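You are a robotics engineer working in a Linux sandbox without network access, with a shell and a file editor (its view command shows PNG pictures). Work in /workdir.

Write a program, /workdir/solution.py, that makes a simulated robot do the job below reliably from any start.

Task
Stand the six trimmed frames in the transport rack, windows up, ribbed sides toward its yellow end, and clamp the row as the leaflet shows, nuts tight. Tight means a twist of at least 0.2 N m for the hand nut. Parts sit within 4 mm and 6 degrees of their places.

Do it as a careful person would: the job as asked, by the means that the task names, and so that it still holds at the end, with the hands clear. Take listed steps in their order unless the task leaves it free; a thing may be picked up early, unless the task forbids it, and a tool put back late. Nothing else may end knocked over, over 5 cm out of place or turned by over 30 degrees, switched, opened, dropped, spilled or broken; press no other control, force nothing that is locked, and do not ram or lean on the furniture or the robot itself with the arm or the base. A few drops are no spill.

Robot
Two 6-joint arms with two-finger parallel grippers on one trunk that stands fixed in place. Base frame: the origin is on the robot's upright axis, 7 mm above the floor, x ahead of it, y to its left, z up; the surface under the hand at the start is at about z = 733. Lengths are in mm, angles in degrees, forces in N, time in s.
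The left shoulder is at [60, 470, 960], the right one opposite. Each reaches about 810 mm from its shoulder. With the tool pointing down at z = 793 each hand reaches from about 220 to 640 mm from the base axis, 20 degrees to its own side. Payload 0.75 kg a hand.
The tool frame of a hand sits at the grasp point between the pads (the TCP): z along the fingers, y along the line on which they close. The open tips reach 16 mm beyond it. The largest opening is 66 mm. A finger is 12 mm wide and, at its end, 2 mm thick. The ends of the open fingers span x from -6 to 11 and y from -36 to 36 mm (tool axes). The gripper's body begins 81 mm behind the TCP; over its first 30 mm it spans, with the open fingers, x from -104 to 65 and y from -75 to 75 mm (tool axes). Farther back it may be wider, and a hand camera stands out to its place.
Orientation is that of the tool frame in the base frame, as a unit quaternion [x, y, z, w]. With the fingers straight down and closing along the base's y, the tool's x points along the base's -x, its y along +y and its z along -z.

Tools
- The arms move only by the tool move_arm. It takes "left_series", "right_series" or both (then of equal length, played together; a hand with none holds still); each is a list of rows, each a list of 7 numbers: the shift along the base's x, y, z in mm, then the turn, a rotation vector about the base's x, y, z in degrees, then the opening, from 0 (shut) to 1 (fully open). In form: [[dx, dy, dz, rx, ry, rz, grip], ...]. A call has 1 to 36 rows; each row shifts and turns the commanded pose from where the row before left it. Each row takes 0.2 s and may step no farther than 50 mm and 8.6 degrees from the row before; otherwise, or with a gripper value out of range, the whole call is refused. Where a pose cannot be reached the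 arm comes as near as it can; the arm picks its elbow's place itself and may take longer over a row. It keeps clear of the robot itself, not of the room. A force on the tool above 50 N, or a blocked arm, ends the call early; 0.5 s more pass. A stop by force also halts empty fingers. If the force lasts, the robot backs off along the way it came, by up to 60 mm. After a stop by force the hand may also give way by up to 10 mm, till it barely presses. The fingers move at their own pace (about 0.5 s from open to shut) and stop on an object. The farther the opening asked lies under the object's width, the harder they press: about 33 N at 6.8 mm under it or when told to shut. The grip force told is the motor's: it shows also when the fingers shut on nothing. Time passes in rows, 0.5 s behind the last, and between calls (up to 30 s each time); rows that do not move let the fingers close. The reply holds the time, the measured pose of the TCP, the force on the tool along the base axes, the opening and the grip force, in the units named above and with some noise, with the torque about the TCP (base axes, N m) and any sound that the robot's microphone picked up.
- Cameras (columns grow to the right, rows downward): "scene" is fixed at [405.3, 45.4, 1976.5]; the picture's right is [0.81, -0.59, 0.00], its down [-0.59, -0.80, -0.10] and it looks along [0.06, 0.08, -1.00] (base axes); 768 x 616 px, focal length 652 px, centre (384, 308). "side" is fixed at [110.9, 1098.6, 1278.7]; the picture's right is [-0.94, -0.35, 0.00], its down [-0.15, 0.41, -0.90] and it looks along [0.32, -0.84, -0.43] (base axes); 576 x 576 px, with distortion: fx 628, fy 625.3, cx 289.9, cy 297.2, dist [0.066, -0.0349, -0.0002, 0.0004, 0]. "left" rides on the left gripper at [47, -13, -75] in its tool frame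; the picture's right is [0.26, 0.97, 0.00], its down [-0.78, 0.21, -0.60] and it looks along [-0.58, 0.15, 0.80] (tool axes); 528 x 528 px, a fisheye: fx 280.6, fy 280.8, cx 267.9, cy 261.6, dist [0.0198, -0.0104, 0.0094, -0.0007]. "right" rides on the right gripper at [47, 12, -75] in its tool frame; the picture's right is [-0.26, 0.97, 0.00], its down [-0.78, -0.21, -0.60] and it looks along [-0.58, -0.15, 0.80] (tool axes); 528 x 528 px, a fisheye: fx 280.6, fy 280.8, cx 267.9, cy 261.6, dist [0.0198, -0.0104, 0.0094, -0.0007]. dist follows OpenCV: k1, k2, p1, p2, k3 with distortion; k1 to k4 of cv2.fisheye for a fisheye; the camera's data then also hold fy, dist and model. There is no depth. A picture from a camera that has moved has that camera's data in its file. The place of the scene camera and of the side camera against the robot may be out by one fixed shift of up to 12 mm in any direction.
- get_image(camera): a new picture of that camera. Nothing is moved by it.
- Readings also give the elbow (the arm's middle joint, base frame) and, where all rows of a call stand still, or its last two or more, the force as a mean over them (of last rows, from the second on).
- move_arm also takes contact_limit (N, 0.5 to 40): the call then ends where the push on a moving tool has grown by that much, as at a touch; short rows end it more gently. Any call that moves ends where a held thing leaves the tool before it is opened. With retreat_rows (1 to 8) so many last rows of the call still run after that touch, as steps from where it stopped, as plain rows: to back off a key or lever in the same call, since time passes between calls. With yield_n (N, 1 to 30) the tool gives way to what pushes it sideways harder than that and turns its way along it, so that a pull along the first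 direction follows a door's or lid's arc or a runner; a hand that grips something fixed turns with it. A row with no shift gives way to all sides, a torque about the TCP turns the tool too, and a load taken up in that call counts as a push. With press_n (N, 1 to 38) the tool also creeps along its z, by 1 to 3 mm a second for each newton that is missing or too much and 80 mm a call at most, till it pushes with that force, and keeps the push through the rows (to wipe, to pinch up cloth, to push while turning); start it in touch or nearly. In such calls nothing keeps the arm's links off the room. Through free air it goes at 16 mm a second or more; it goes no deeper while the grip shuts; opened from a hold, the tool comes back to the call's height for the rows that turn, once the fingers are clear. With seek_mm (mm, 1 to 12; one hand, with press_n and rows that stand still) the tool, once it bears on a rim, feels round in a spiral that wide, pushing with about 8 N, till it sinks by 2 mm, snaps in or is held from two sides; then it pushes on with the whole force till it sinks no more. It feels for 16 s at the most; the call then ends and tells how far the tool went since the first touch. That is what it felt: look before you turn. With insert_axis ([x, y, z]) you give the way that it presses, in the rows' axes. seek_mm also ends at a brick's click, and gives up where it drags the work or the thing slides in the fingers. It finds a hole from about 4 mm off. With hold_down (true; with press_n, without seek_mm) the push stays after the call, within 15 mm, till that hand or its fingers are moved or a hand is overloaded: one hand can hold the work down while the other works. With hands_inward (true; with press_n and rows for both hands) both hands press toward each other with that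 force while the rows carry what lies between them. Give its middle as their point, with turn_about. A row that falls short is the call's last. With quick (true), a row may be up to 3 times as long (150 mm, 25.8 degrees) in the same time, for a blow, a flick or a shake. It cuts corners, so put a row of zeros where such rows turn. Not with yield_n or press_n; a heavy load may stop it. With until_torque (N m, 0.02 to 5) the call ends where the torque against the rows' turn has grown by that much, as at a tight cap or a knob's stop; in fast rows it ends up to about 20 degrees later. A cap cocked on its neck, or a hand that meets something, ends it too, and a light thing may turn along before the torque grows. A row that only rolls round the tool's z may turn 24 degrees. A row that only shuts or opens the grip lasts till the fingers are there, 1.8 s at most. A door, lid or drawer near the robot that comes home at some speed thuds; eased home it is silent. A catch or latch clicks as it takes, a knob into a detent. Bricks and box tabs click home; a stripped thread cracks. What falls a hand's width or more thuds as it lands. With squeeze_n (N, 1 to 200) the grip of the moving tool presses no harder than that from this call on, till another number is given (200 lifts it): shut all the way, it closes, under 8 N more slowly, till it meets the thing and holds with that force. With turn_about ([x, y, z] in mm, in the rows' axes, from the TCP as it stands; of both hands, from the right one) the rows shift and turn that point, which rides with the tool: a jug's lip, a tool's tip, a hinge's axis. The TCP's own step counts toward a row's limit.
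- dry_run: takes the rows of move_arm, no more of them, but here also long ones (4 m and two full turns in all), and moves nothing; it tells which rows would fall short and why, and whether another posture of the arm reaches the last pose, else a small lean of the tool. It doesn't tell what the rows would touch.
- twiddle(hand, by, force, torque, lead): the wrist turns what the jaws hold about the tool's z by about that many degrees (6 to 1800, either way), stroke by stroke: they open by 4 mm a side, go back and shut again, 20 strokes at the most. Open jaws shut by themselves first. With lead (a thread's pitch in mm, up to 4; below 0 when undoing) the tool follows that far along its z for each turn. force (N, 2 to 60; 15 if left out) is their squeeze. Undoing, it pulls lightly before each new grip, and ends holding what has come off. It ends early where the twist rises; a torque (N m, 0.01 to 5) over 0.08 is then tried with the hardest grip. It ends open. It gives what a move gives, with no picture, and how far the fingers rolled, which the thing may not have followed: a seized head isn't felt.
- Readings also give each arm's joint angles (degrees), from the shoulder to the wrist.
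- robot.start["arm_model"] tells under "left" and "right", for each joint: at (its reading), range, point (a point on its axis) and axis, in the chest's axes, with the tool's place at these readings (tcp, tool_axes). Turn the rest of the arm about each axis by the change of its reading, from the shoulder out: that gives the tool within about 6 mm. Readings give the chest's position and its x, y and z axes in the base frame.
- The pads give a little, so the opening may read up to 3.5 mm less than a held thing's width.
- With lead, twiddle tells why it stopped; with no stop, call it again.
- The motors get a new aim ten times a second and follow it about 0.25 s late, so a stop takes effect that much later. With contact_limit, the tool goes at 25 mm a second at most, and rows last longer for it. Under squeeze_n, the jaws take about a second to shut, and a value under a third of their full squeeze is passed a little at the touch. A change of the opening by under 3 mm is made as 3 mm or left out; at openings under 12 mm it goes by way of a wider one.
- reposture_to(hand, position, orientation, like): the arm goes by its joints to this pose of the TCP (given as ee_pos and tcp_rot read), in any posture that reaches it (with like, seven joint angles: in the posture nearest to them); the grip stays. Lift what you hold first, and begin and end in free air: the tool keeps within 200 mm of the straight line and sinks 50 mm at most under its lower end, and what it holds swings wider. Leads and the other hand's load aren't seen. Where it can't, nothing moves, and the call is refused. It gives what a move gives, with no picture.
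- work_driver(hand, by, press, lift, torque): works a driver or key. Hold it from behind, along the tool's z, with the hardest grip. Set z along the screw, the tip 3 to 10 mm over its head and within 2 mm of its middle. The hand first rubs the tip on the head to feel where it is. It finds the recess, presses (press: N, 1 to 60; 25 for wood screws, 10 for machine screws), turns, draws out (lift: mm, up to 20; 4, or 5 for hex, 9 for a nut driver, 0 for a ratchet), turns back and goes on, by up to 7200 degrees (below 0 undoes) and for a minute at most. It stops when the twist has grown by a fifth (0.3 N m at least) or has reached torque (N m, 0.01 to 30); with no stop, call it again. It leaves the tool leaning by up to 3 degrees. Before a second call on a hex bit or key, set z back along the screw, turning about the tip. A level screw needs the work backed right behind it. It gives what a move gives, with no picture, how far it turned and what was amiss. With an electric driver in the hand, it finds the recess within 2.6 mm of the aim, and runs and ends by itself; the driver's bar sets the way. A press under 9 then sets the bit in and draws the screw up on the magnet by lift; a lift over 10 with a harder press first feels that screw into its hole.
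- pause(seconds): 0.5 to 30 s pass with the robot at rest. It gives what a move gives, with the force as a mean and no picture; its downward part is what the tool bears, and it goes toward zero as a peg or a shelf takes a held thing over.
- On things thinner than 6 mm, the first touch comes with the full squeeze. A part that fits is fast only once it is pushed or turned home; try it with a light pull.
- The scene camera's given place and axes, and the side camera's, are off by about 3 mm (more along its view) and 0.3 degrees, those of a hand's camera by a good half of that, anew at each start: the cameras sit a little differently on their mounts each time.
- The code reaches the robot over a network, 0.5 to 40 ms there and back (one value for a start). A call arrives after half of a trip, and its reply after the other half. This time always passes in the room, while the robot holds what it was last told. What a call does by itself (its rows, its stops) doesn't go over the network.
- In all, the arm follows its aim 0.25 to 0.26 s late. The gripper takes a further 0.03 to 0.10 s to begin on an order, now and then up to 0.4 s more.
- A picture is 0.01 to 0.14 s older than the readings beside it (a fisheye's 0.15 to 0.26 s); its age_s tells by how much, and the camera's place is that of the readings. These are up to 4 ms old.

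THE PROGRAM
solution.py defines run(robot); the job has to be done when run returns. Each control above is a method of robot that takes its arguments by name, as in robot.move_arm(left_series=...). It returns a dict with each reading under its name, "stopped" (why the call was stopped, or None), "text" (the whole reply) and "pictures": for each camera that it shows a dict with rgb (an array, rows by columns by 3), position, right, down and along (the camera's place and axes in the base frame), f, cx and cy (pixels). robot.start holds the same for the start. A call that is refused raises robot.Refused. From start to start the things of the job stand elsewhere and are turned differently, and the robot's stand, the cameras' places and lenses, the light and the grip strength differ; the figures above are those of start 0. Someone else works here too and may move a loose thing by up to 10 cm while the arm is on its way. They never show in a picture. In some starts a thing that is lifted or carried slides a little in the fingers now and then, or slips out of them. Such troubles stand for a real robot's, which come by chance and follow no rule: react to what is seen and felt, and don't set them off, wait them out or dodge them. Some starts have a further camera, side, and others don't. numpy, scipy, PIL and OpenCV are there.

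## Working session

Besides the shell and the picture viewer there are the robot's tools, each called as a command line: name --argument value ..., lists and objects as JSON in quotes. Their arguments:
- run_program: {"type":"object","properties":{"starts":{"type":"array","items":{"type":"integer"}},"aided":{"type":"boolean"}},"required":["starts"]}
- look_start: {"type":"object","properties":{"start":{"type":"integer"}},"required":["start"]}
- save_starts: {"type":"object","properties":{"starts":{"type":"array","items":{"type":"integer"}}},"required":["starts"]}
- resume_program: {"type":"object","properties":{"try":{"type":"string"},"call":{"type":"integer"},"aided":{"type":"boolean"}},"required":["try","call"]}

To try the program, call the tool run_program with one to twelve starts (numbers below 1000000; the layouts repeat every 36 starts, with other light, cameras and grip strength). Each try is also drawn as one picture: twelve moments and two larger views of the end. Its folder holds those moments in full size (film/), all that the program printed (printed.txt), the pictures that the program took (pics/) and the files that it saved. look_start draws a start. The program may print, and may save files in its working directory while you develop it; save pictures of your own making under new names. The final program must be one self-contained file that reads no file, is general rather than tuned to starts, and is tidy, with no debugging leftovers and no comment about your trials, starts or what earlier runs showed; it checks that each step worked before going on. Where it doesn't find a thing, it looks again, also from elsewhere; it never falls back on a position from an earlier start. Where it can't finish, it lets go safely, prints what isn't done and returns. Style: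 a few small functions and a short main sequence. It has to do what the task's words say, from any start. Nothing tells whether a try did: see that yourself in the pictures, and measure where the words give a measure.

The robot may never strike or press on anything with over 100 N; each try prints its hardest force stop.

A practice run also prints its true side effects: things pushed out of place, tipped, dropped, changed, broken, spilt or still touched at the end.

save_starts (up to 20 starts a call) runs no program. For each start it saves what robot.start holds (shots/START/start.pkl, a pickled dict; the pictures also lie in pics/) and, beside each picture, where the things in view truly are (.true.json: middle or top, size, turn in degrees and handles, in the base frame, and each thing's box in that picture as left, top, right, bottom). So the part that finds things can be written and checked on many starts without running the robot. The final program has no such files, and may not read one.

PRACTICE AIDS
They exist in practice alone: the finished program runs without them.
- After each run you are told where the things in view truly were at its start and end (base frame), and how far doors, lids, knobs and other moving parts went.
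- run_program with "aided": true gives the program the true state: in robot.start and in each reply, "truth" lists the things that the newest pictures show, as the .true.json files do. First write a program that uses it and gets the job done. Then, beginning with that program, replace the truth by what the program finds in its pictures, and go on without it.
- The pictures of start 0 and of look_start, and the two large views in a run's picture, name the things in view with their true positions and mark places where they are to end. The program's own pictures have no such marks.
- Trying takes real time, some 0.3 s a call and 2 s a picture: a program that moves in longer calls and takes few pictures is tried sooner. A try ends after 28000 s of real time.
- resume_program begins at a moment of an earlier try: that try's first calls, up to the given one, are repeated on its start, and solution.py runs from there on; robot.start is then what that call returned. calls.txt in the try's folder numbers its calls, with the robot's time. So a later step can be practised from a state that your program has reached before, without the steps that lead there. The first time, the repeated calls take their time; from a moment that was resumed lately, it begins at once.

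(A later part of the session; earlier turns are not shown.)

```bash
cd /workdir && ps aux | grep -E "fake|python" | head; cat dev/fake.txt | head -50; ls -la . src dev; wc -l src/*.py
```

```text
agent     2156  0.0  0.0   4320  2588 ?        S    07:41   0:00 grep -E fake|python
.:
total 88
drwxr-xr-x  8 agent agent  4096 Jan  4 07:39 .
drwxr-xr-x 22 root  root   4096 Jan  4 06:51 ..
drwxr-xr-x  2 agent agent  4096 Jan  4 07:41 dev
-rwxr-xr-x  1 agent agent   127 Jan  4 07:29 mk.sh
drwxr-xr-x  2 agent agent  4096 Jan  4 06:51 pics
drwxr-xr-x 14 agent agent  4096 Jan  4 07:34 runs
drwxr-xr-x 38 agent agent  4096 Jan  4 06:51 shots
-rw-r--r--  1 agent agent 51892 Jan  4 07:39 solution.py
drwxr-xr-x  2 agent agent  4096 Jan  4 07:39 src
drwxr-xr-x  3 agent agent  4096 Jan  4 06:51 start0

dev:
total 3432
drwxr-xr-x 2 agent agent    4096 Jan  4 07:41 .
drwxr-xr-x 8 agent agent    4096 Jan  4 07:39 ..
-rw-r--r-- 1 agent agent    2649 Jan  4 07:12 ba.py
-rw-r--r-- 1 agent agent   11323 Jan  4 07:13 ba_005_start0.pkl
-rw-r--r-- 1 agent agent   11323 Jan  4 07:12 ba_005_start4.pkl
-rw-r--r-- 1 agent agent   17010 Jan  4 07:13 ba_005_start9.pkl
-rw-r--r-- 1 agent agent    4418 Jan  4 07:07 base0.py
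-rw-r--r-- 1 agent agent    1264 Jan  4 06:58 boxfit.py
-rw-r--r-- 1 agent agent   18067 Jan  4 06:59 boxposes.pkl
-rw-r--r-- 1 agent agent     343 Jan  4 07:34 ed.py
-rw-r--r-- 1 agent agent    2373 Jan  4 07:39 fake.py
-rw-r--r-- 1 agent agent       0 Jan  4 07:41 fake.txt
-rw-r--r-- 1 agent agent     738 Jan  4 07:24 fing.py
-rw-r--r-- 1 agent agent    1481 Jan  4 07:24 fing2.py
-rw-r--r-- 1 agent agent     864 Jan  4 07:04 fit1.py
-rw-r--r-- 1 agent agent     281 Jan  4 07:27 fit_bar.pkl
-rw-r--r-- 1 agent agent     602 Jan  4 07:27 fit_frame.pkl
-rw-r--r-- 1 agent agent     442 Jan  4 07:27 fit_nut.pkl
-rw-r--r-- 1 agent agent     442 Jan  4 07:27 fit_pad.pkl
-rw-r--r-- 1 agent agent     281 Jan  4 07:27 fit_rack.pkl
-rw-r--r-- 1 agent agent     442 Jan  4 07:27 fit_tube.pkl
-rw-r--r-- 1 agent agent    1289 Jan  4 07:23 fr.py
-rw-r--r-- 1 agent agent    1153 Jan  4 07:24 fr2.py
-rw-r--r-- 1 agent agent     625 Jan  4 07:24 fr3.py
-rw-r--r-- 1 agent agent    1806 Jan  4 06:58 geo.py
-rw-r--r-- 1 agent agent    2762 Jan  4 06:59 gk.py
-rw-r--r-- 1 agent agent    2476 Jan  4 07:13 kfit.py
-rw-r--r-- 1 agent agent    1991 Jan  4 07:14 kfit2.py
-rw-r--r-- 1 agent agent     956 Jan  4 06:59 kin.py
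-rw-r--r-- 1 agent agent     591 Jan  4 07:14 kin_005_start0_off+sag+play.pkl
-rw-r--r-- 1 agent agent     591 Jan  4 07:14 kin_005_start0_off+sag.pkl
-rw-r--r-- 1 agent agent     591 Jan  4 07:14 kin_005_start0_off.pkl
-rw-r--r-- 1 agent agent     591 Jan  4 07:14 kin_005_start4_off+sag+play.pkl
-rw-r--r-- 1 agent agent     591 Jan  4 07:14 kin_005_start4_off+sag.pkl
-rw-r--r-- 1 agent agent     591 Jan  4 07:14 kin_005_start4_off.pkl
-rw-r--r-- 1 agent agent     591 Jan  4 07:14 kin_005_start9_off+sag+play.pkl
-rw-r--r-- 1 agent agent     591 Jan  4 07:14 kin_005_start9_off+sag.pkl
-rw-r--r-- 1 agent agent     591 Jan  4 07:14 kin_005_start9_off.pkl
-rw-r--r-- 1 agent agent   18969 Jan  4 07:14 kposes9.pkl
-rw-r--r-- 1 agent agent 2051334 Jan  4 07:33 m.png
-rw-r--r-- 1 agent agent 1140049 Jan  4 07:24 m2.png
-rw-r--r-- 1 agent agent    3753 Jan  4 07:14 meas.py
-rw-r--r-- 1 agent agent     744 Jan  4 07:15 meas2.py
-rw-r--r-- 1 agent agent    3570 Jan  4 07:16 meas3.py
-rw-r--r-- 1 agent agent     863 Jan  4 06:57 mont.py
-rw-r--r-- 1 agent agent   10772 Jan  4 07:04 poses_005_start0.pkl
-rw-r--r-- 1 agent agent   10772 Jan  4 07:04 poses_005_start4.pkl
-rw-r--r-- 1 agent agent   10772 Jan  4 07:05 poses_005_start9.pkl
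-rw-r--r-- 1 agent agent    3633 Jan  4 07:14 scene9.pkl
-rw-r--r-- 1 agent agent     865 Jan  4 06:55 summ.py
-rw-r--r-- 1 agent agent   10645 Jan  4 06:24 summ.txt
-rw-r--r-- 1 agent agent     344 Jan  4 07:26 t.py
-rw-r--r-- 1 agent agent    6270 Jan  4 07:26 vis0.bak
-rw-r--r-- 1 agent agent    6270 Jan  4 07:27 vis0.py

src:
total 76
drwxr-xr-x 2 agent agent  4096 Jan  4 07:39 .
drwxr-xr-x 8 agent agent  4096 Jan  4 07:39 ..
-rw-r--r-- 1 agent agent  1886 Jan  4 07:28 1_geo.py
-rw-r--r-- 1 agent agent  6362 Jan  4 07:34 2_shapes.py
-rw-r--r-- 1 agent agent  8496 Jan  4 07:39 3_arm.py
-rw-r--r-- 1 agent agent 12016 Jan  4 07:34 4_vision.py
-rw-r--r-- 1 agent agent  1119 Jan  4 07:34 5_find.py
-rw-r--r-- 1 agent agent  5704 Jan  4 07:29 6_paths.py
-rw-r--r-- 1 agent agent  7585 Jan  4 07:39 7_grasps.py
-rw-r--r-- 1 agent agent  2925 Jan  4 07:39 8_skills.py
-rw-r--r-- 1 agent agent  2289 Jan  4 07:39 exp.py
-rw-r--r-- 1 agent agent  3510 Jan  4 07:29 hook.py
   67 src/1_geo.py
  121 src/2_shapes.py
  177 src/3_arm.py
  253 src/4_vision.py
   21 src/5_find.py
  116 src/6_paths.py
  145 src/7_grasps.py
   77 src/8_skills.py
   40 src/exp.py
   52 src/hook.py
 1069 total
```

```bash
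cd /workdir && cat src/1_geo.py src/2_shapes.py src/3_arm.py
```

```text
"""Stands six frames in the transport rack and clamps the row with pads, tubes, bar and nuts.

One Kalman filter fits edge models of the things to the pictures; it also calibrates the arms.
Grasps, stopovers and paths are searched against the same models. Units: mm and degrees.
"""
import itertools

import cv2
import numpy as np
from numpy.linalg import inv, norm
from scipy.spatial import Delaunay, cKDTree
from scipy.spatial.transform import Rotation

X, Y, Z = np.eye(3)
RNG = np.random.default_rng(0)


class Trouble(Exception):
    """A step did not work."""


# ---------------------------------------------------------------- poses (4 x 4, also in stacks)

def pose(place=(0, 0, 0), spin=(0, 0, 0)):
    place, spin = np.broadcast_arrays(place, np.radians(spin))
    M = np.zeros(place.shape[:-1] + (4, 4))
    M[..., :3, :3] = Rotation.from_rotvec(spin.reshape(-1, 3).copy()).as_matrix().reshape(spin.shape + (3,))
    M[..., :3, 3], M[..., 3, 3] = place, 1
    return M


def turn(axis, angle):
    return pose(spin=np.multiply.outer(angle, axis))


def place_of(M):
    return M[..., :3, 3]


def spin_of(M):
    return Rotation.from_matrix(M[..., :3, :3]).as_rotvec(degrees=True)


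def apply(M, points):
    return points @ np.swapaxes(M[..., :3, :3], -1, -2) + M[..., None, :3, 3]


def unit(v):
    return v / (norm(v, axis=-1, keepdims=True) + 1e-12)


def gap(A, B):
    """Distance and angle between two poses."""
    return norm(place_of(A - B), axis=-1), norm(spin_of(inv(A) @ B), axis=-1)


def line(A, B, step=10):
    """Poses on the straight way from A to B, without A."""
    D, (length, angle) = inv(A) @ B, gap(A, B)
    share = np.linspace(0, 1, 2 + int((length + 2 * angle) / step))[1:, None]
    return A @ pose(share * place_of(D), share * spin_of(D))


def grid(*axes):
    return np.stack(np.meshgrid(*axes, indexing="ij"), -1).reshape(-1, len(axes))


# ---------------------------------------------------------------- shapes of the things

WALL, TABLE, BLACK, WHITE, GREY, YELLOW, RED, BLUE, WOOD, STEEL = range(10)
COLOURS = np.array([(190, 190, 190), (40, 115, 105), (22, 22, 22), (220, 220, 220), (125, 125, 125),
                    (200, 160, 20), (180, 45, 35), (30, 60, 150), (150, 100, 50), (150, 150, 150)], float)


def box(paint, x, y, z):
    """A part with these ranges; a single number is a half width."""
    return paint, False, *np.transpose([(-r, r) if np.isscalar(r) else sorted(r) for r in (x, y, z)])


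def rod(paint, radius, z, x=0):
    return paint, True, *box(paint, (x - radius, x + radius), radius, z)[2:]


def mirrored(part, axis=X):
    paint, is_rod, low, high = part
    return [part, (paint, is_rod, np.where(axis, -high, low), np.where(axis, -low, high))]


def skin(low, high, step):
    """Points on the faces of the unit cube, about a step apart on a box of this size."""
    cube = grid(*[np.linspace(0, 1, 2 + int(abs(size) / step)) for size in high - low])
    return cube[(abs(cube - .5) > .499).any(1)]


class Shape:
    """Painted boxes and upright cylinders."""

    def __init__(self, *parts):
        self.parts = parts
        self.paint, self.rods, low, high = map(np.array, zip(*parts))
        self.mid, self.half = (low + high) / 2, (high - low) / 2
        self.low, self.high = low.min(0), high.max(0)
        self.corners = grid(*zip(self.low, self.high))

    def surface(self, step):
        points = []
        for mid, half, is_rod in zip(self.mid, self.half, self.rods):
            cube = 2 * skin(-half, half, step) - 1
            if is_rod:
                cube[:, :2] /= np.maximum(1, norm(cube[:, :2], axis=1))[:, None]
            points.append(mid + half * cube)
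        return np.vstack(points)

    def distance(self, points):
        """Signed distance of each point; beyond 45 mm only a lower bound."""
        result = norm(points - np.clip(points, self.low, self.high), axis=1)
        near = result < 45
        offset = abs(points[near, None] - self.mid)
        excess = offset - self.half
        excess[:, self.rods, 0] = norm(offset[:, self.rods, :2], axis=2) - self.half[self.rods, 0]
        excess[:, self.rods, 1] = -99
        result[near] = (norm(np.maximum(excess, 0), axis=2) + np.minimum(excess.max(2), 0)).min(1)
        return result

    def hit(self, eye, rays):
        """Depth and paint where rays from the eye first meet the shape."""
        depth, paint = np.full(len(rays), np.inf), np.zeros(len(rays), int)
        a, b = (self.low - eye) / (rays + 1e-12), (self.high - eye) / (rays + 1e-12)
        some = np.minimum(a, b).max(1) < np.maximum(a, b).min(1)
        rays = rays[some] + 1e-12
        centre, reach = (self.mid - eye) / rays[:, None], self.half / abs(rays[:, None])
        to_axis, flat = (self.mid - eye)[self.rods, :2], (rays[:, :2] ** 2).sum(1, keepdims=True)
        nearest = rays[:, :2] @ to_axis.T / flat
        chord = nearest ** 2 - ((to_axis ** 2).sum(1) - self.half[self.rods, 0] ** 2) / flat
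        centre[:, self.rods, :2], reach[:, self.rods, :2] = nearest[..., None], np.sqrt(chord.clip(0))[..., None]
        enter, leave = (centre - reach).max(2), (centre + reach).min(2)
        enter[(enter >= leave) | (enter < 0)] = np.inf
        depth[some], paint[some] = enter.min(1), self.paint[enter.argmin(1)]
        return depth, paint

    def edges(self, eye, step):
        """Points and directions along the edges and outlines."""
        ends = []
        for mid, half, is_rod in zip(self.mid, self.half, self.rods):
            if is_rod:
                x, y = (eye - mid)[:2]
                graze = np.arctan2(y, x) + np.array([-1, 1]) * np.arccos(min(1, half[0] / np.hypot(x, y)))
                pairs = [[(np.cos(a), np.sin(a), z) for z in (-1, 1)] for a in graze]
                pairs += [[(np.cos(a + d), np.sin(a + d), z) for d in (0, .01)]
                          for a in np.arange(0, 6.28, min(.5, step / half[0])) for z in (-1, 1)]
            else:
                pairs = [[np.roll((t, u, v), k) for t in (-1, 1)]
                         for k in range(3) if half[k] > step / 2 for u in (-1, 1) for v in (-1, 1)]
            ends += list(mid + half * np.reshape(pairs, (-1, 2, 3)))
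        first, last = np.swapaxes(ends, 0, 1)
        count = np.maximum(1, norm(last - first, axis=1) // step).astype(int)
        share = np.concatenate([(np.arange(n) + .5) / n for n in count])
        first, way = np.repeat(first, count, 0), np.repeat(last - first, count, 0)
        return first + way * share[:, None], unit(way)


FLOOR, WALLS, STUD_X, STUD_TOP = 12, 24, 168, 190
SHAPES = {
    "rack": Shape(box(GREY, (-185, 154), 98, (0, FLOOR)), box(YELLOW, (154, 185), 98, (0, FLOOR)),
                  box(YELLOW, (149.5, 153), 91, (FLOOR, WALLS)), box(GREY, (-153, -149.5), 91, (FLOOR, WALLS)),
                  *mirrored(box(GREY, 153, (91, 94.5), (FLOOR, WALLS)), Y),
                  *[box(GREY, (x - 1.5, x + 1.5), 91, (FLOOR, WALLS)) for x in range(-126, 127, 42)],
                  *mirrored(rod(STEEL, 4, (FLOOR, STUD_TOP), STUD_X))),
    "frame": Shape(box(BLACK, 88, (-75, -73), 18), box(BLACK, 88, (-73, 12.5), (-18, 6)),
                   box(BLACK, 77, (60.5, 75), (-18, -2)),
                   box(BLACK, (-102, -88), (53, 65), (-13, 12)), box(BLACK, (-95, -88), (-60, -45), (-13, 1)),
                   *mirrored(box(BLACK, (75, 88), (12.5, 61), (-18, 6))),
                   *mirrored(box(BLACK, (77, 88), (61, 75), (-18, 15))),
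                   *mirrored(box(BLACK, (86, 88), (-73, -57), 18)),
                   *mirrored(box(BLACK, (86, 88), (25, 40), (6, 18)))),
    "pad": Shape(box(WHITE, 10, 88, 45)),
    "tube": Shape(rod(BLUE, 10, 78)),
    "bar": Shape(box(WHITE, 185, 15, (7.6, 8)), box(TABLE, 185, 15, (-2, 7.5)), box(WHITE, 126, 12, (-8, -2)),
                 *mirrored(rod(BLACK, 4.7, (7.9, 8.02), STUD_X))),
    "nut": Shape(rod(RED, 15, 8), rod(BLACK, 4.2, 8.02)),
    "board": Shape(box(WOOD, 55, 35, (0, 10)), *mirrored(rod(STEEL, 4, (10, 40), 30))),
    "leaflet": Shape(box(WHITE, 210, 148, (-6, 0))),
    "table": Shape(box(TABLE, (120, 950), 800, (-40, 0))),
    "platform": Shape(box(BLACK, (-300, 182), 615, (700, 845)),
                      *mirrored(box(BLACK, (-10, 130), (400, 540), (845, 930)), Y)),
}


# ---------------------------------------------------------------- arms

ELBOW, FOREARM, HAND = np.array([59.55, 0, 300]), 300, 199.7
JOINT_LOW, JOINT_HIGH = np.array([-100, -70, 29, -162, 16, -163]), np.array([110, 65, 160, 162, 118, 163])
MOUNTS = {"left": pose((46.18, -13.83, -74.85), (-31.16, -23.94, 72.45)),
          "right": pose((46.74, 12.96, -75.0), (-25.66, -33.36, 100.8))}


def wedge(front, back, step):
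    """Points on a block that tapers between two rectangles (x0, x1, y0, y1, z)."""
    u, v, w = skin(np.array([*back[0:3:2], back[4]]), np.array([*back[1:4:2], front[4]]), step).T
    x0, x1, y0, y1, z = np.outer(front, 1 - w) + np.outer(back, w)
    return np.c_[x0 + u * (x1 - x0), y0 + v * (y1 - y0), z]


FINGER = [wedge((-6, 6, 0, 2, 16), (-13, 13, 1, 11, -8), 5),
          wedge((-13, 13, 1, 11, -8), (-28, 28, 5, 28, -46), 10),
          wedge((-29, 29, 5, 29, -48), (-26, 26, 6, 27, -72), 14)]
PALM = [wedge((-21, 21, -75, 75, -73), (-21, 21, -75, 75, -102), 15),
        wedge((-30, 30, -26, 26, -102), (-25, 25, -30, 30, -220), 20),
        wedge((-104, -30, -23, 23, -99), (-114, -30, -23, 23, -150), 16)]
CAMERA = wedge((-13, 13, -13, 13, -1), (-13, 13, -13, 13, -26), 14)
LIMBS = [wedge((-25, 25, -30, 30, 60), (-25, 90, -35, 35, 325), 40),
         wedge((-22, 22, -30, 30, 0), (-22, 22, -30, 30, 300), 24)]


def fingers(opening):
    return [(part + Y * opening / 2) * (1, side, 1) for part in FINGER for side in (-1, 1)]


class Arm:
    """Kinematics and motion. Joint angles are true ones unless they are called read."""

    def __init__(self, world, name):
        self.world, self.name, self.side = world, name, -1 if name == "left" else 1
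        self.shoulder, self.mount = np.array([60, -470 * self.side, 960]), MOUNTS[name]
        self.joint_error = world.unknowns([.7, .7, .7, 2.5, 2.5, 2.5])
        self.mount_error = world.unknowns([2, 2, 2.5, .2, .2, .2])
        self.lag, self.friction, self.heading = np.zeros(6), np.ones(6), np.zeros(6)
        self.held, self.jaws = None, 66
        self.note(world.robot.start)
        self.command, self.wanted = self.fk(self.read), self.read

    def links(self, q):
        q1, q2, q3, q4, q5, q6 = np.moveaxis(q, -1, 0)
        upper = pose(self.shoulder) @ turn(Z, self.side * q1) @ turn(Y, q2)
        fore = upper @ pose(ELBOW) @ turn(Y, q3) @ turn(Z, self.side * q4)
        return upper, fore, fore @ pose(FOREARM * Z) @ turn(Y, q5) @ turn(Z, self.side * q6) @ pose(HAND * Z)

    def fk(self, q):
        return self.links(q)[2]

    def ik(self, M):
        x, y, z = np.moveaxis(place_of(M) - HAND * M[..., :3, 2] - self.shoulder, -1, 0)
        upper, crank = norm(ELBOW), np.arctan2(ELBOW[0], ELBOW[2])
        bend = np.arccos(np.clip((x * x + y * y + z * z - upper ** 2 - FOREARM ** 2) / (2 * upper * FOREARM), -1, 1))
        lean = np.arctan2(np.hypot(x, y), z) - np.arctan2(FOREARM * np.sin(bend), upper + FOREARM * np.cos(bend))
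        W = turn(Y, -np.degrees(lean + bend)) @ turn(Z, -np.degrees(np.arctan2(y, x))) @ M
        angles = (np.arctan2(y, x), lean - crank, bend + crank, np.arctan2(W[..., 1, 2], W[..., 0, 2]),
                  np.arccos(W[..., 2, 2].clip(-1, 1)), np.arctan2(W[..., 2, 1], -W[..., 2, 0]))
        return np.degrees(np.stack(angles, -1)) * [self.side, 1, 1, self.side, 1, self.side]

    @property
    def offsets(self):
        return self.world.state[self.joint_error]

    @property
    def q(self):
        return self.read + self.offsets

    @property
    def tool(self):
        return self.fk(self.q)

    @property
    def other(self):
        return next(arm for arm in self.world.arms if arm is not self)

    def frame(self, state):
        return self.fk(self.read + state[..., self.joint_error])

    def blocks(self, q, opening):
        """The arm as convex clouds of points: fingers first, the upper arm last."""
        upper, fore, tool = self.links(q)
        hand = fingers(opening) + PALM + [apply(self.mount, CAMERA)]
        return [apply(tool, part) for part in hand] + [apply(fore, LIMBS[1]), apply(upper, LIMBS[0])]

    def note(self, reply):
        spin = Rotation.from_quat(reply[self.name + "_tcp_rot"]).as_rotvec(degrees=True)
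        self.read = self.ik(pose(reply[self.name + "_ee_pos"], spin))
        self.opening, self.torque = reply[self.name + "_opening"], np.array(reply[self.name + "_ft_torque"])

    def softness(self, read):
        """How far each joint sags under the arm's weight, and how far it trails by friction."""
        upper, fore, tool = self.links(read + np.vstack([np.zeros(6), np.eye(6)]) * .01)
        height = place_of(fore)[:, 2] / 300 + .65 * fore[:, 2, 2] + .167 * tool[:, 2, 2]
        load = (height[0] - height[1:]) / np.radians(.01)
        band = np.array([.16, .55 + .44 * abs(load[1]), .36, .14, .2, .15]) * self.friction
        return load * [0, 1.05, .6, 2.7, 1.2, 0] + self.lag, band

    def rows_to(self, read, heading):
        """Rows that bring the joints to these angles when they come from this side."""
        sag, band = self.softness(read)
        aim = self.fk(read - sag + band * heading)
        step = np.r_[place_of(aim - self.command), spin_of(aim @ inv(self.command))]
        count = 1 + int(max(norm(step[:3]) / 48, norm(step[3:]) / 8.3))
        step = np.r_[(step[:3] / count).round(1), (step[3:] / count).round(2)]
        origin = place_of(self.command)
        self.command = pose(origin + count * step[:3], count * step[3:]) @ pose(-origin) @ self.command
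        self.wanted, self.heading = read, heading
        return [[*step.tolist(), self.jaws / 66]] * count

    def still(self, count):
        return [[0, 0, 0, 0, 0, 0, self.jaws / 66]] * count

    def play(self, rows, **options):
        for first in range(0, len(rows), 36):
            reply = self.world.robot.move_arm(**{self.name + "_series": rows[first:first + 36]}, **options)
            self.note(reply)
            if reply["stopped"]:
                self.resync()
                raise Trouble(f"the {self.name} arm was stopped: {reply['stopped']}")

    def resync(self):
        """Make the commanded pose known, with the arm resting where it is."""
        read = self.read - self.softness(self.read)[0]
        self.command = self.fk(read)
        self.note(self.world.robot.reposture_to(
            hand=self.name, position=place_of(self.command).tolist(), like=np.insert(read, 2, 0).tolist(),
            orientation=Rotation.from_matrix(self.command[:3, :3]).as_quat().tolist()))
        self.wanted, self.heading = self.read, np.zeros(6)

    def follow(self, path, pace):
        """Go through these joint angles at so many mm a row, taking up the joints' slack first."""
        rows = []
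        for goal in np.array(path) - self.offsets:
            start = self.wanted
            heading = np.sign(goal - start) * (abs(goal - start) > .02)
            if (heading != self.heading).any():
                rows += self.rows_to(start, heading)
            count = 1 + int(norm((goal - start) * [10, 10, 7, 5, 5, 4]) / pace)
            for read in np.linspace(start, goal, count + 1)[1:]:
                rows += self.rows_to(read, heading)
        self.play(rows + self.still(1))

    def glide(self, M, pace=12):
        """Move the tool straight to M."""
        path = self.ik(line(self.fk(self.wanted + self.offsets), M))
        if not in_reach(path, slack=4).all():
            raise Trouble(f"the {self.name} arm does not reach that far")
        self.follow(path, pace)

    def learn(self):
        """In free air: take what the last move fell short by into account."""
        self.lag = np.clip(self.lag + .7 * (self.read - self.wanted) * abs(self.heading), -1.5, 1.5)
        self.wanted = self.read

    def settle(self, M, points=np.zeros((1, 3)), within=.8):
        """In free air: creep up to M until these points of the tool are where they belong."""
        for attempt in range(8):
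            self.glide(M)
            self.learn()
            if norm((apply(self.tool, points) - apply(M, points)) * (1, 1, .5), axis=1).max() < within + .1 * attempt:
                break

    def grip(self, opening, **options):
        """Relax the joints, then move the fingers."""
        rows = self.rows_to(self.read, np.zeros(6))
        self.jaws = float(opening)
        self.play(rows + self.still(4), **options)
        self.wanted = self.read


def in_reach(q, slack=0):
    return ((q > JOINT_LOW - slack) & (q < JOINT_HIGH + slack)).all(-1)
```

```bash
cd /workdir && pkill -f fake.py; cat src/4_vision.py src/5_find.py src/6_paths.py
```

```text
# ---------------------------------------------------------------- what is believed, and pictures

JITTER = np.array([.3, .3, .3, .08, .08, .08])


class World:
    """The robot, the things, and a Gaussian belief about everything that is not known exactly."""

    def __init__(self, robot):
        self.robot, self.things, self.colours = robot, [], COLOURS.copy()
        self.state, self.cov = np.zeros(0), np.zeros((0, 0))
        self.height = self.unknowns([10])
        self.scene_error = self.unknowns([6, 6, 8, .3, .3, .3])
        self.jitter = self.unknowns(JITTER)
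        self.arms = [Arm(self, "left"), Arm(self, "right")]

    def unknowns(self, sigma):
        index = len(self.state) + np.arange(len(sigma))
        self.state, self.cov = np.pad(self.state, (0, len(sigma))), np.pad(self.cov, (0, len(sigma)))
        self.reset(index, sigma)
        return index

    def reset(self, index, sigma):
        self.state[index] = self.cov[index] = self.cov[:, index] = 0
        self.loosen(index, sigma)

    def loosen(self, index, sigma):
        self.cov[index, index] += np.square(sigma) + 1e-8

    def frame(self, state):
        """The table top."""
        return pose((740 + state[..., self.height]) * Z)

    @property
    def table(self):
        return self.frame(self.state)

    def all(self, kind):
        return [thing for thing in self.things if thing.kind == kind]

    def solids(self, without=None):
        fixed = [(SHAPES["table"], self.table), (SHAPES["platform"], pose())]
        return fixed + [(thing.shape, thing.pose) for thing in self.things if thing is not without]


class Thing:
    """A rigid thing that rests on the table or rides in a hand."""

    def __init__(self, world, kind, M, sigma):
        self.world, self.kind, self.shape = world, kind, SHAPES[kind]
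        self.points, self.error, self.seat = self.shape.surface(9), world.unknowns(sigma), None
        self.put(M, world, sigma)
        world.things.append(self)

    def put(self, M, carrier, sigma):
        self.carrier, self.local = carrier, inv(carrier.frame(self.world.state)) @ M
        self.freedom, self.pivot = np.sign(sigma), place_of(self.local) * (carrier is self.world)
        self.world.reset(self.error, sigma)

    def doubt(self, shift, angle):
        self.world.loosen(self.error, self.freedom * np.repeat([shift, angle], 3))

    def frame(self, state):
        error = pose(self.pivot + state[..., self.error[:3]], state[..., self.error[3:]]) @ pose(-self.pivot)
        return self.carrier.frame(state) @ error @ self.local

    @property
    def pose(self):
        return self.frame(self.world.state)


class Shot:
    """A picture with its lens and the arms' postures."""

    def __init__(self, world, arm=None):
        name = arm.name if arm else "scene"
        data = world.robot.get_image(camera=name)["pictures"][name]
        self.world, self.arm, self.rgb = world, arm, np.float32(data["rgb"])
        self.focal, self.centre = np.array([data["f"], data.get("fy", data["f"])]), np.array([data["cx"], data["cy"]])
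        self.bulge = [*data["dist"][::-1], 1] if arm else None
        self.told = pose(data["position"], spin_of(np.transpose([data["right"], data["down"], data["along"]])))
        self.postures = {one: (one.read, one.opening) for one in world.arms}

    def frame(self, state):
        if self.arm:
            error = state[..., self.arm.mount_error]
            nominal = self.arm.fk(self.postures[self.arm][0] + state[..., self.arm.joint_error]) @ self.arm.mount
        else:
            error, nominal = state[..., self.world.scene_error], self.told
        error = error + state[..., self.world.jitter]
        return nominal @ pose(error[..., :3], error[..., 3:])

    @property
    def pose(self):
        return self.frame(self.world.state)

    def project(self, points):
        """Pixels of points in the camera's frame."""
        radius = np.hypot(points[..., 0], points[..., 1]) + 1e-9
        angle = np.arctan2(radius, points[..., 2]).clip(0, 1.5)
        size = angle * np.polyval(self.bulge, angle ** 2) if self.arm else np.tan(angle)
        return self.centre + self.focal * points[..., :2] * (size / radius)[..., None]

    def pixels(self, points):
        return self.project(apply(inv(self.pose), points))

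    def clear_view(self):
        """1 where neither an arm nor the rim of the lens is in the way."""
        mask = np.full(self.rgb.shape[:2], not self.arm, np.uint8)
        cv2.circle(mask, self.centre.astype(int).tolist(), 295, 1, -1)
        for arm, (read, opening) in self.postures.items():
            for block in arm.blocks(read + arm.offsets, opening):
                local = apply(inv(self.pose), block)
                local = local[(unit(local)[:, 2] > .4) & (local[:, 2] > 12)]
                if len(local):
                    cv2.fillConvexPoly(mask, cv2.convexHull(np.int32(self.project(local))), 0)
        return cv2.erode(mask, np.ones((11, 11)), borderValue=0)


def lookup(image, pixels):
    flat = np.float32(pixels).reshape(-1, 2)
    rows = np.pad(flat, ((0, 512 - len(flat) % 512), (0, 0))).reshape(-1, 512, 2)
    values = cv2.remap(image, rows, None, cv2.INTER_LINEAR).reshape(-1, *image.shape[2:])
    return values[:len(flat)].reshape(pixels.shape[:-1] + image.shape[2:])


def first_hit(solids, eye, points):
    """Depth and paint of what is seen from the eye toward each point."""
    rays = unit(points - eye)
    depth, paint = np.full(len(rays), 1e5), np.full(len(rays), WALL)
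    for shape, M in solids:
        new_depth, new_paint = shape.hit((eye - place_of(M)) @ M[:3, :3], rays @ M[:3, :3])
        depth, paint = np.minimum(depth, new_depth), np.where(new_depth < depth, new_paint, paint)
    return depth, paint


def visible_edges(thing, eye, solids):
    """Edge points of a thing that lie between two paints: places, sideways steps, both paints."""
    M = thing.pose
    local_eye = (eye - place_of(M)) @ M[:3, :3]
    points, along = thing.shape.edges(local_eye, np.clip(norm(local_eye) / 55, 2, 7))
    distance = norm(points - local_eye, axis=1)
    aside = np.cross(along, unit(points - local_eye))
    steep, aside = norm(aside, axis=1) > .2, unit(aside) * (distance[:, None] / 280).clip(0, 2)
    probes = apply(M, np.vstack([points, points + aside, points - aside]))
    depth, paint = (v.reshape(3, -1) for v in first_hit(solids, eye, probes))
    keep = steep & (depth[0] > distance - .5) & (paint[1] != paint[2])
    return points[keep], aside[keep], paint[1:, keep]


class Outline:
    """The edges of one thing as one picture should show them."""

    def __init__(self, shot, thing, mask, solids):
        world, self.shot, self.thing = shot.world, shot, thing
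        points, aside, paints = visible_edges(thing, place_of(shot.pose), solids)
        here, beside = (shot.pixels(apply(thing.pose, p)) for p in (points, points + aside))
        keep = lookup(mask, here) > 0
        self.points, self.normals, self.paints = points[keep], unit(beside - here)[keep], paints[:, keep]
        a, b = world.colours[self.paints]
        self.contrast = unit(unit(a) - unit(b) + (a - b) / norm(a + b, axis=1, keepdims=True))
        self.shiny = (self.paints == STEEL).any(0)
        camera = np.r_[shot.arm.joint_error, shot.arm.mount_error] if shot.arm else world.scene_error
        carrier = world.height if thing.carrier is world else thing.carrier.joint_error
        self.index = np.unique(np.r_[camera, carrier, thing.error, world.jitter])

    def pixels(self, state):
        return self.shot.project(apply(inv(self.shot.frame(state)) @ self.thing.frame(state), self.points))

    def slopes(self, state):
        """How far each edge moves across itself, in pixels, per unit of each unknown."""
        result = np.zeros((len(self.points), len(state)))
        moved = self.pixels(state + .01 * np.eye(len(state))[self.index]) - self.pixels(state)
        result[:, self.index] = (moved * self.normals).sum(2).T / .01
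        return result

    def strength(self, image, pixels, width):
        step = lookup(image, pixels + width * self.normals) - lookup(image, pixels - width * self.normals)
        return np.where(self.shiny, .6 * norm(step, axis=-1), (step * self.contrast).sum(-1))

    def match(self, image, state, reach):
        """For each edge point: how far off the picture's edge lies, and whether there is one."""
        shifts = np.arange(-reach - 1, reach + 1.1, .5)
        profile = self.strength(image, self.pixels(state) + shifts[:, None, None] * self.normals, 1)
        peaks = profile[2:-2] * (profile[2:-2] >= np.maximum(profile[1:-3], profile[3:-1]))
        best = (peaks * np.exp(-.5 * (shifts[2:-2, None] / reach) ** 2)).argmax(0) + 2
        before, peak, after = (profile[best + d, np.arange(len(best))] for d in (-2, 0, 2))
        return shifts[best] + np.clip(.5 * (after - before) / (2 * peak - before - after).clip(1e-6), -.5, .5), peaks.max(0) > 6

    def hunt(self):
        """Shift the belief to where the blurred picture fits best, by a narrowing random search."""
        world, index = self.shot.world, self.index
        slopes = self.slopes(world.state)
        spread = np.sqrt(((slopes @ world.cov) * slopes).sum(1).mean())
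        root = world.cov[:, index] @ inv(np.linalg.cholesky(world.cov[np.ix_(index, index)])).T
        best, scale = np.zeros((1, len(index))), 1.2
        while scale * spread > 1:
            blur = np.clip(scale * spread / 3, 1, 6)
            draws = best[RNG.integers(len(best), size=1500)] + scale * RNG.normal(size=(1500, len(index)))
            draws = np.vstack([best, draws])
            image = cv2.GaussianBlur(self.shot.rgb, (0, 0), blur)
            fit = np.tanh(self.strength(image, self.pixels(world.state + draws @ root.T), blur) / 40).mean(1)
            best, scale = draws[np.argsort(.001 * (draws ** 2).sum(1) - fit)[:12]], scale * .55
        world.state = world.state + root @ best[0]


def outlines_of(shot, things):
    mask, solids = shot.clear_view(), shot.world.solids()
    return [o for o in (Outline(shot, thing, mask, solids) for thing in things) if len(o.points) >= 10]


def fit_edges(world, outlines, image, prior, reach):
    """One robust Kalman step from the prior; returns the covariance that goes with it."""
    slopes = np.vstack([o.slopes(world.state) for o in outlines])
    miss, found = np.hstack([o.match(image, world.state, reach) for o in outlines])
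    trust = found * np.concatenate([np.full(len(o.points), 1 / (.5 + len(o.points) / 120)) for o in outlines])
    target, left = miss + slopes @ (world.state - prior), miss
    for _ in range(5):
        weighted = slopes.T * trust / (1 + (3 * left / reach) ** 2)
        cov = np.linalg.solve(np.eye(len(prior)) + world.cov @ weighted @ slopes, world.cov)
        step = cov @ weighted @ target
        left = target - slopes @ step
    world.state = prior + step
    return (cov + cov.T) / 2


def absorb(shot, *focus):
    """Improve the belief by a picture; returns for each thing in view the share of edges that fit."""
    world = shot.world
    world.reset(world.jitter, JITTER)
    for thing in world.things:
        thing.doubt(.12, .04)
    prior, image = world.state.copy(), cv2.GaussianBlur(shot.rgb, (0, 0), .7)
    for thing in focus:
        for outline in outlines_of(shot, [thing]):
            outline.hunt()
    fits, outlines, cov = {}, outlines_of(shot, world.things), world.cov
    for reach in (5, 3, 2, 2):
        if not outlines:
            world.state, cov = prior, world.cov
            break
        cov = fit_edges(world, outlines, image, prior, reach)
        if reach == 5:
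            outlines = outlines_of(shot, world.things)
            continue
        for outline in outlines:
            miss, found = outline.match(image, world.state, 4)
            fits[outline.thing] = np.mean(found & (abs(miss) < 1.3))
        outlines = [outline for outline in outlines if fits[outline.thing] > .35]
    world.cov = cov
    return fits


def survey(world, rack):
    """Pictures from high above the table, first toward the rack so that they calibrate the arms."""
    shots = []
    for arm in world.arms:
        middle = place_of(rack.pose)
        for x, y, lead, roll in ((330, 200, 1, -100), (400, 80, 1, 0), (520, 220, 1, 120), (540, 340, .3, 90),
                                 (520, 470, 0, 30), (400, 560, .2, 0), (330, 400, .2, -40)):
            eye = np.array([x, -arm.side * y, middle[2] + 400])
            point = middle + (1 - lead) * (eye - middle) * (.5, 1, 0)
            postures = aimed(arm, eye + RNG.normal(size=(300, 3)) * 10, point)
            postures = sorted(postures[in_reach(postures)], key=lambda q: abs(q[5] - roll))
            lowest = lambda q: np.vstack(arm.blocks(q, 66)[:-1])[:, 2].min() - middle[2]
            high = (q for q in postures if min(map(lowest, np.linspace(arm.q, q, 12)[1:])) > 290)
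            for q in itertools.islice(high, 1):
                arm.follow([q], 48)
                arm.learn()
                shots.append(Shot(world, arm))
                absorb(shots[-1], rack)
    return shots


# ---------------------------------------------------------------- free space, paths and views

PARKED = np.array([-45., -20, 100, 0, 90, 0])


class Space:
    """The room that an arm has, as it is believed now."""

    def __init__(self, arm, without=None):
        self.arm, self.solids = arm, arm.world.solids(without or arm.held)
        corners = np.array([apply(M, shape.corners) for shape, M in self.solids])
        self.low, self.high = corners.min(1) - 45, corners.max(1) + 45
        self.other = cKDTree(np.vstack(arm.other.blocks(arm.other.q, arm.other.opening)))
        self.load = apply(inv(arm.tool) @ arm.held.pose, arm.held.points) if arm.held else np.zeros((0, 3))

    def around(self, points):
        """The least distance of these points from all things, 45 mm at most."""
        points, least = points[points[:, 2] < self.high[:, 2].max()], 45
        inside = ((points > self.low[:, None]) & (points < self.high[:, None])).all(2)
        for (shape, M), near in zip(self.solids, inside):
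            if near.any():
                least = min(least, shape.distance((points[near] - place_of(M)) @ M[:3, :3]).min())
        return least

    def clearance(self, q, opening=None):
        points = np.vstack(self.arm.blocks(q, opening or self.arm.opening) + [apply(self.arm.fk(q), self.load)])
        return min(self.around(points), self.other.query(points[::4], distance_upper_bound=80)[0].min() - 35)


def route(arm, goal):
    """Joint angles to pass through on a free way to the goal, found by growing a tree from each end."""
    space, ends = Space(arm), np.array([arm.q, goal])
    tight, places = np.array([space.clearance(q) - 1 for q in ends]), place_of(arm.fk(ends))

    def free(a, b):
        share, length = 0, abs(b - a) @ [11, 11, 8, 5, 6, 3] + 1e-6
        while share < 1:
            q = a + share * (b - a)
            spare = space.clearance(q) - min(18, *(tight + .12 * norm(places - place_of(arm.fk(q)), axis=1)))
            if spare < 0:
                return False
            share += (8 + spare) / length
        return True

    def shortened(path):
        last = next(k for k in range(len(path) - 1, 0, -1) if k == 1 or free(path[0], path[k]))
        return [path[last]] + (shortened(path[last:]) if last < len(path) - 1 else [])

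    if free(*ends):
        return [goal]
    trees = [[ends[0]]], [[goal]]
    for attempt in range(1500):
        mine, theirs = trees[attempt % 2], trees[1 - attempt % 2]
        branch = mine[int(len(mine) * RNG.random() ** .6)]
        M, size = arm.fk(branch[-1]), RNG.uniform(15, 130)
        way = Z * RNG.uniform(0, 2) + (unit(arm.shoulder - place_of(M)) + RNG.normal(size=3)) * RNG.random() ** 2
        q = arm.ik(pose(size * unit(way)) @ M) + RNG.normal(size=6) * size / 8 * (RNG.random() < attempt / 600)
        if in_reach(q, slack=2) and free(q, branch[-1]):
            mine.append(branch + [q])
            partner = min(theirs, key=lambda path: norm(path[-1] - q) * RNG.random() / len(path))
            if free(partner[-1], q):
                path = mine[-1] + partner[::-1]
                return shortened(path[::-1] if attempt % 2 else path)
    raise Trouble(f"the {arm.name} arm finds no free way")


def travel(arm, goal):
    if abs(goal - arm.q).max() > 1:
        for q in route(arm, goal):
            arm.follow([q], 24 if arm.held else 42)
        arm.learn()


def aimed(arm, eyes, point):
    """Postures, rolled at random, in which the camera sees the point past the fingers from these places."""
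    x, y, z = unit(point - eyes).T
    sight = pose(eyes) @ turn(Z, np.degrees(np.arctan2(y, x))) @ turn(Y, np.degrees(np.arccos(z)))
    return arm.ik(sight @ turn(Z, RNG.uniform(0, 360, len(eyes))) @ turn(X, -22) @ inv(arm.mount))


def best_view(arm, thing, point, taken):
    """The worth and posture of a good view of the thing near the point, unlike the sight lines taken."""
    sights = unit(RNG.normal(size=(4000, 3)) + .5 * Z)
    distance = RNG.uniform(150, 480, len(sights))
    eyes = point + sights * distance[:, None]
    postures, likeness = aimed(arm, eyes, point), np.max(abs(sights @ np.transpose([.7 * Z, *taken])), axis=1)
    worth = in_reach(postures) * (sights[:, 2] > .1) * np.sqrt(1 - likeness.clip(.5) ** 2) / distance
    worth /= 1 + norm(postures - arm.q, axis=1) / 600
    space, views = Space(arm), [(0, arm.q)]
    for k in np.argsort(-worth)[:np.count_nonzero(worth)]:
        if len(views) > 12 or worth[k] < max(view[0] for view in views):
            break
        if space.clearance(postures[k], 66) > 25:
            edges = apply(thing.pose, visible_edges(thing, eyes[k], space.solids)[0])
            alone = visible_edges(thing, eyes[k], [(thing.shape, thing.pose)])[0]
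            unhidden = space.other.query(np.linspace(edges, eyes[k], 16), distance_upper_bound=16)[0].min(0) > 15
            views.append((worth[k] * unhidden.sum() / max(1, len(alone)), postures[k]))
    return max(views, key=lambda view: view[0])


def inspect(thing, count, point=None):
    """Look at a thing from several sides with the free hands; returns how well it fits, 0 to 1."""
    world, taken, fits = thing.world, [], []
    point = apply(thing.pose, thing.shape.corners).mean(0) if point is None else point
    for _ in range(count):
        views = [(*best_view(arm, thing, point, taken), arm) for arm in world.arms if not arm.held]
        worth, posture, arm = max(views, key=lambda view: view[0])
        travel(arm, posture)
        if arm.jaws < 66:
            arm.grip(66)
        shot = Shot(world, arm)
        fits.append(absorb(shot, thing).get(thing, 0))
        taken.append(unit(place_of(shot.pose) - point))
    return np.mean(fits)
```

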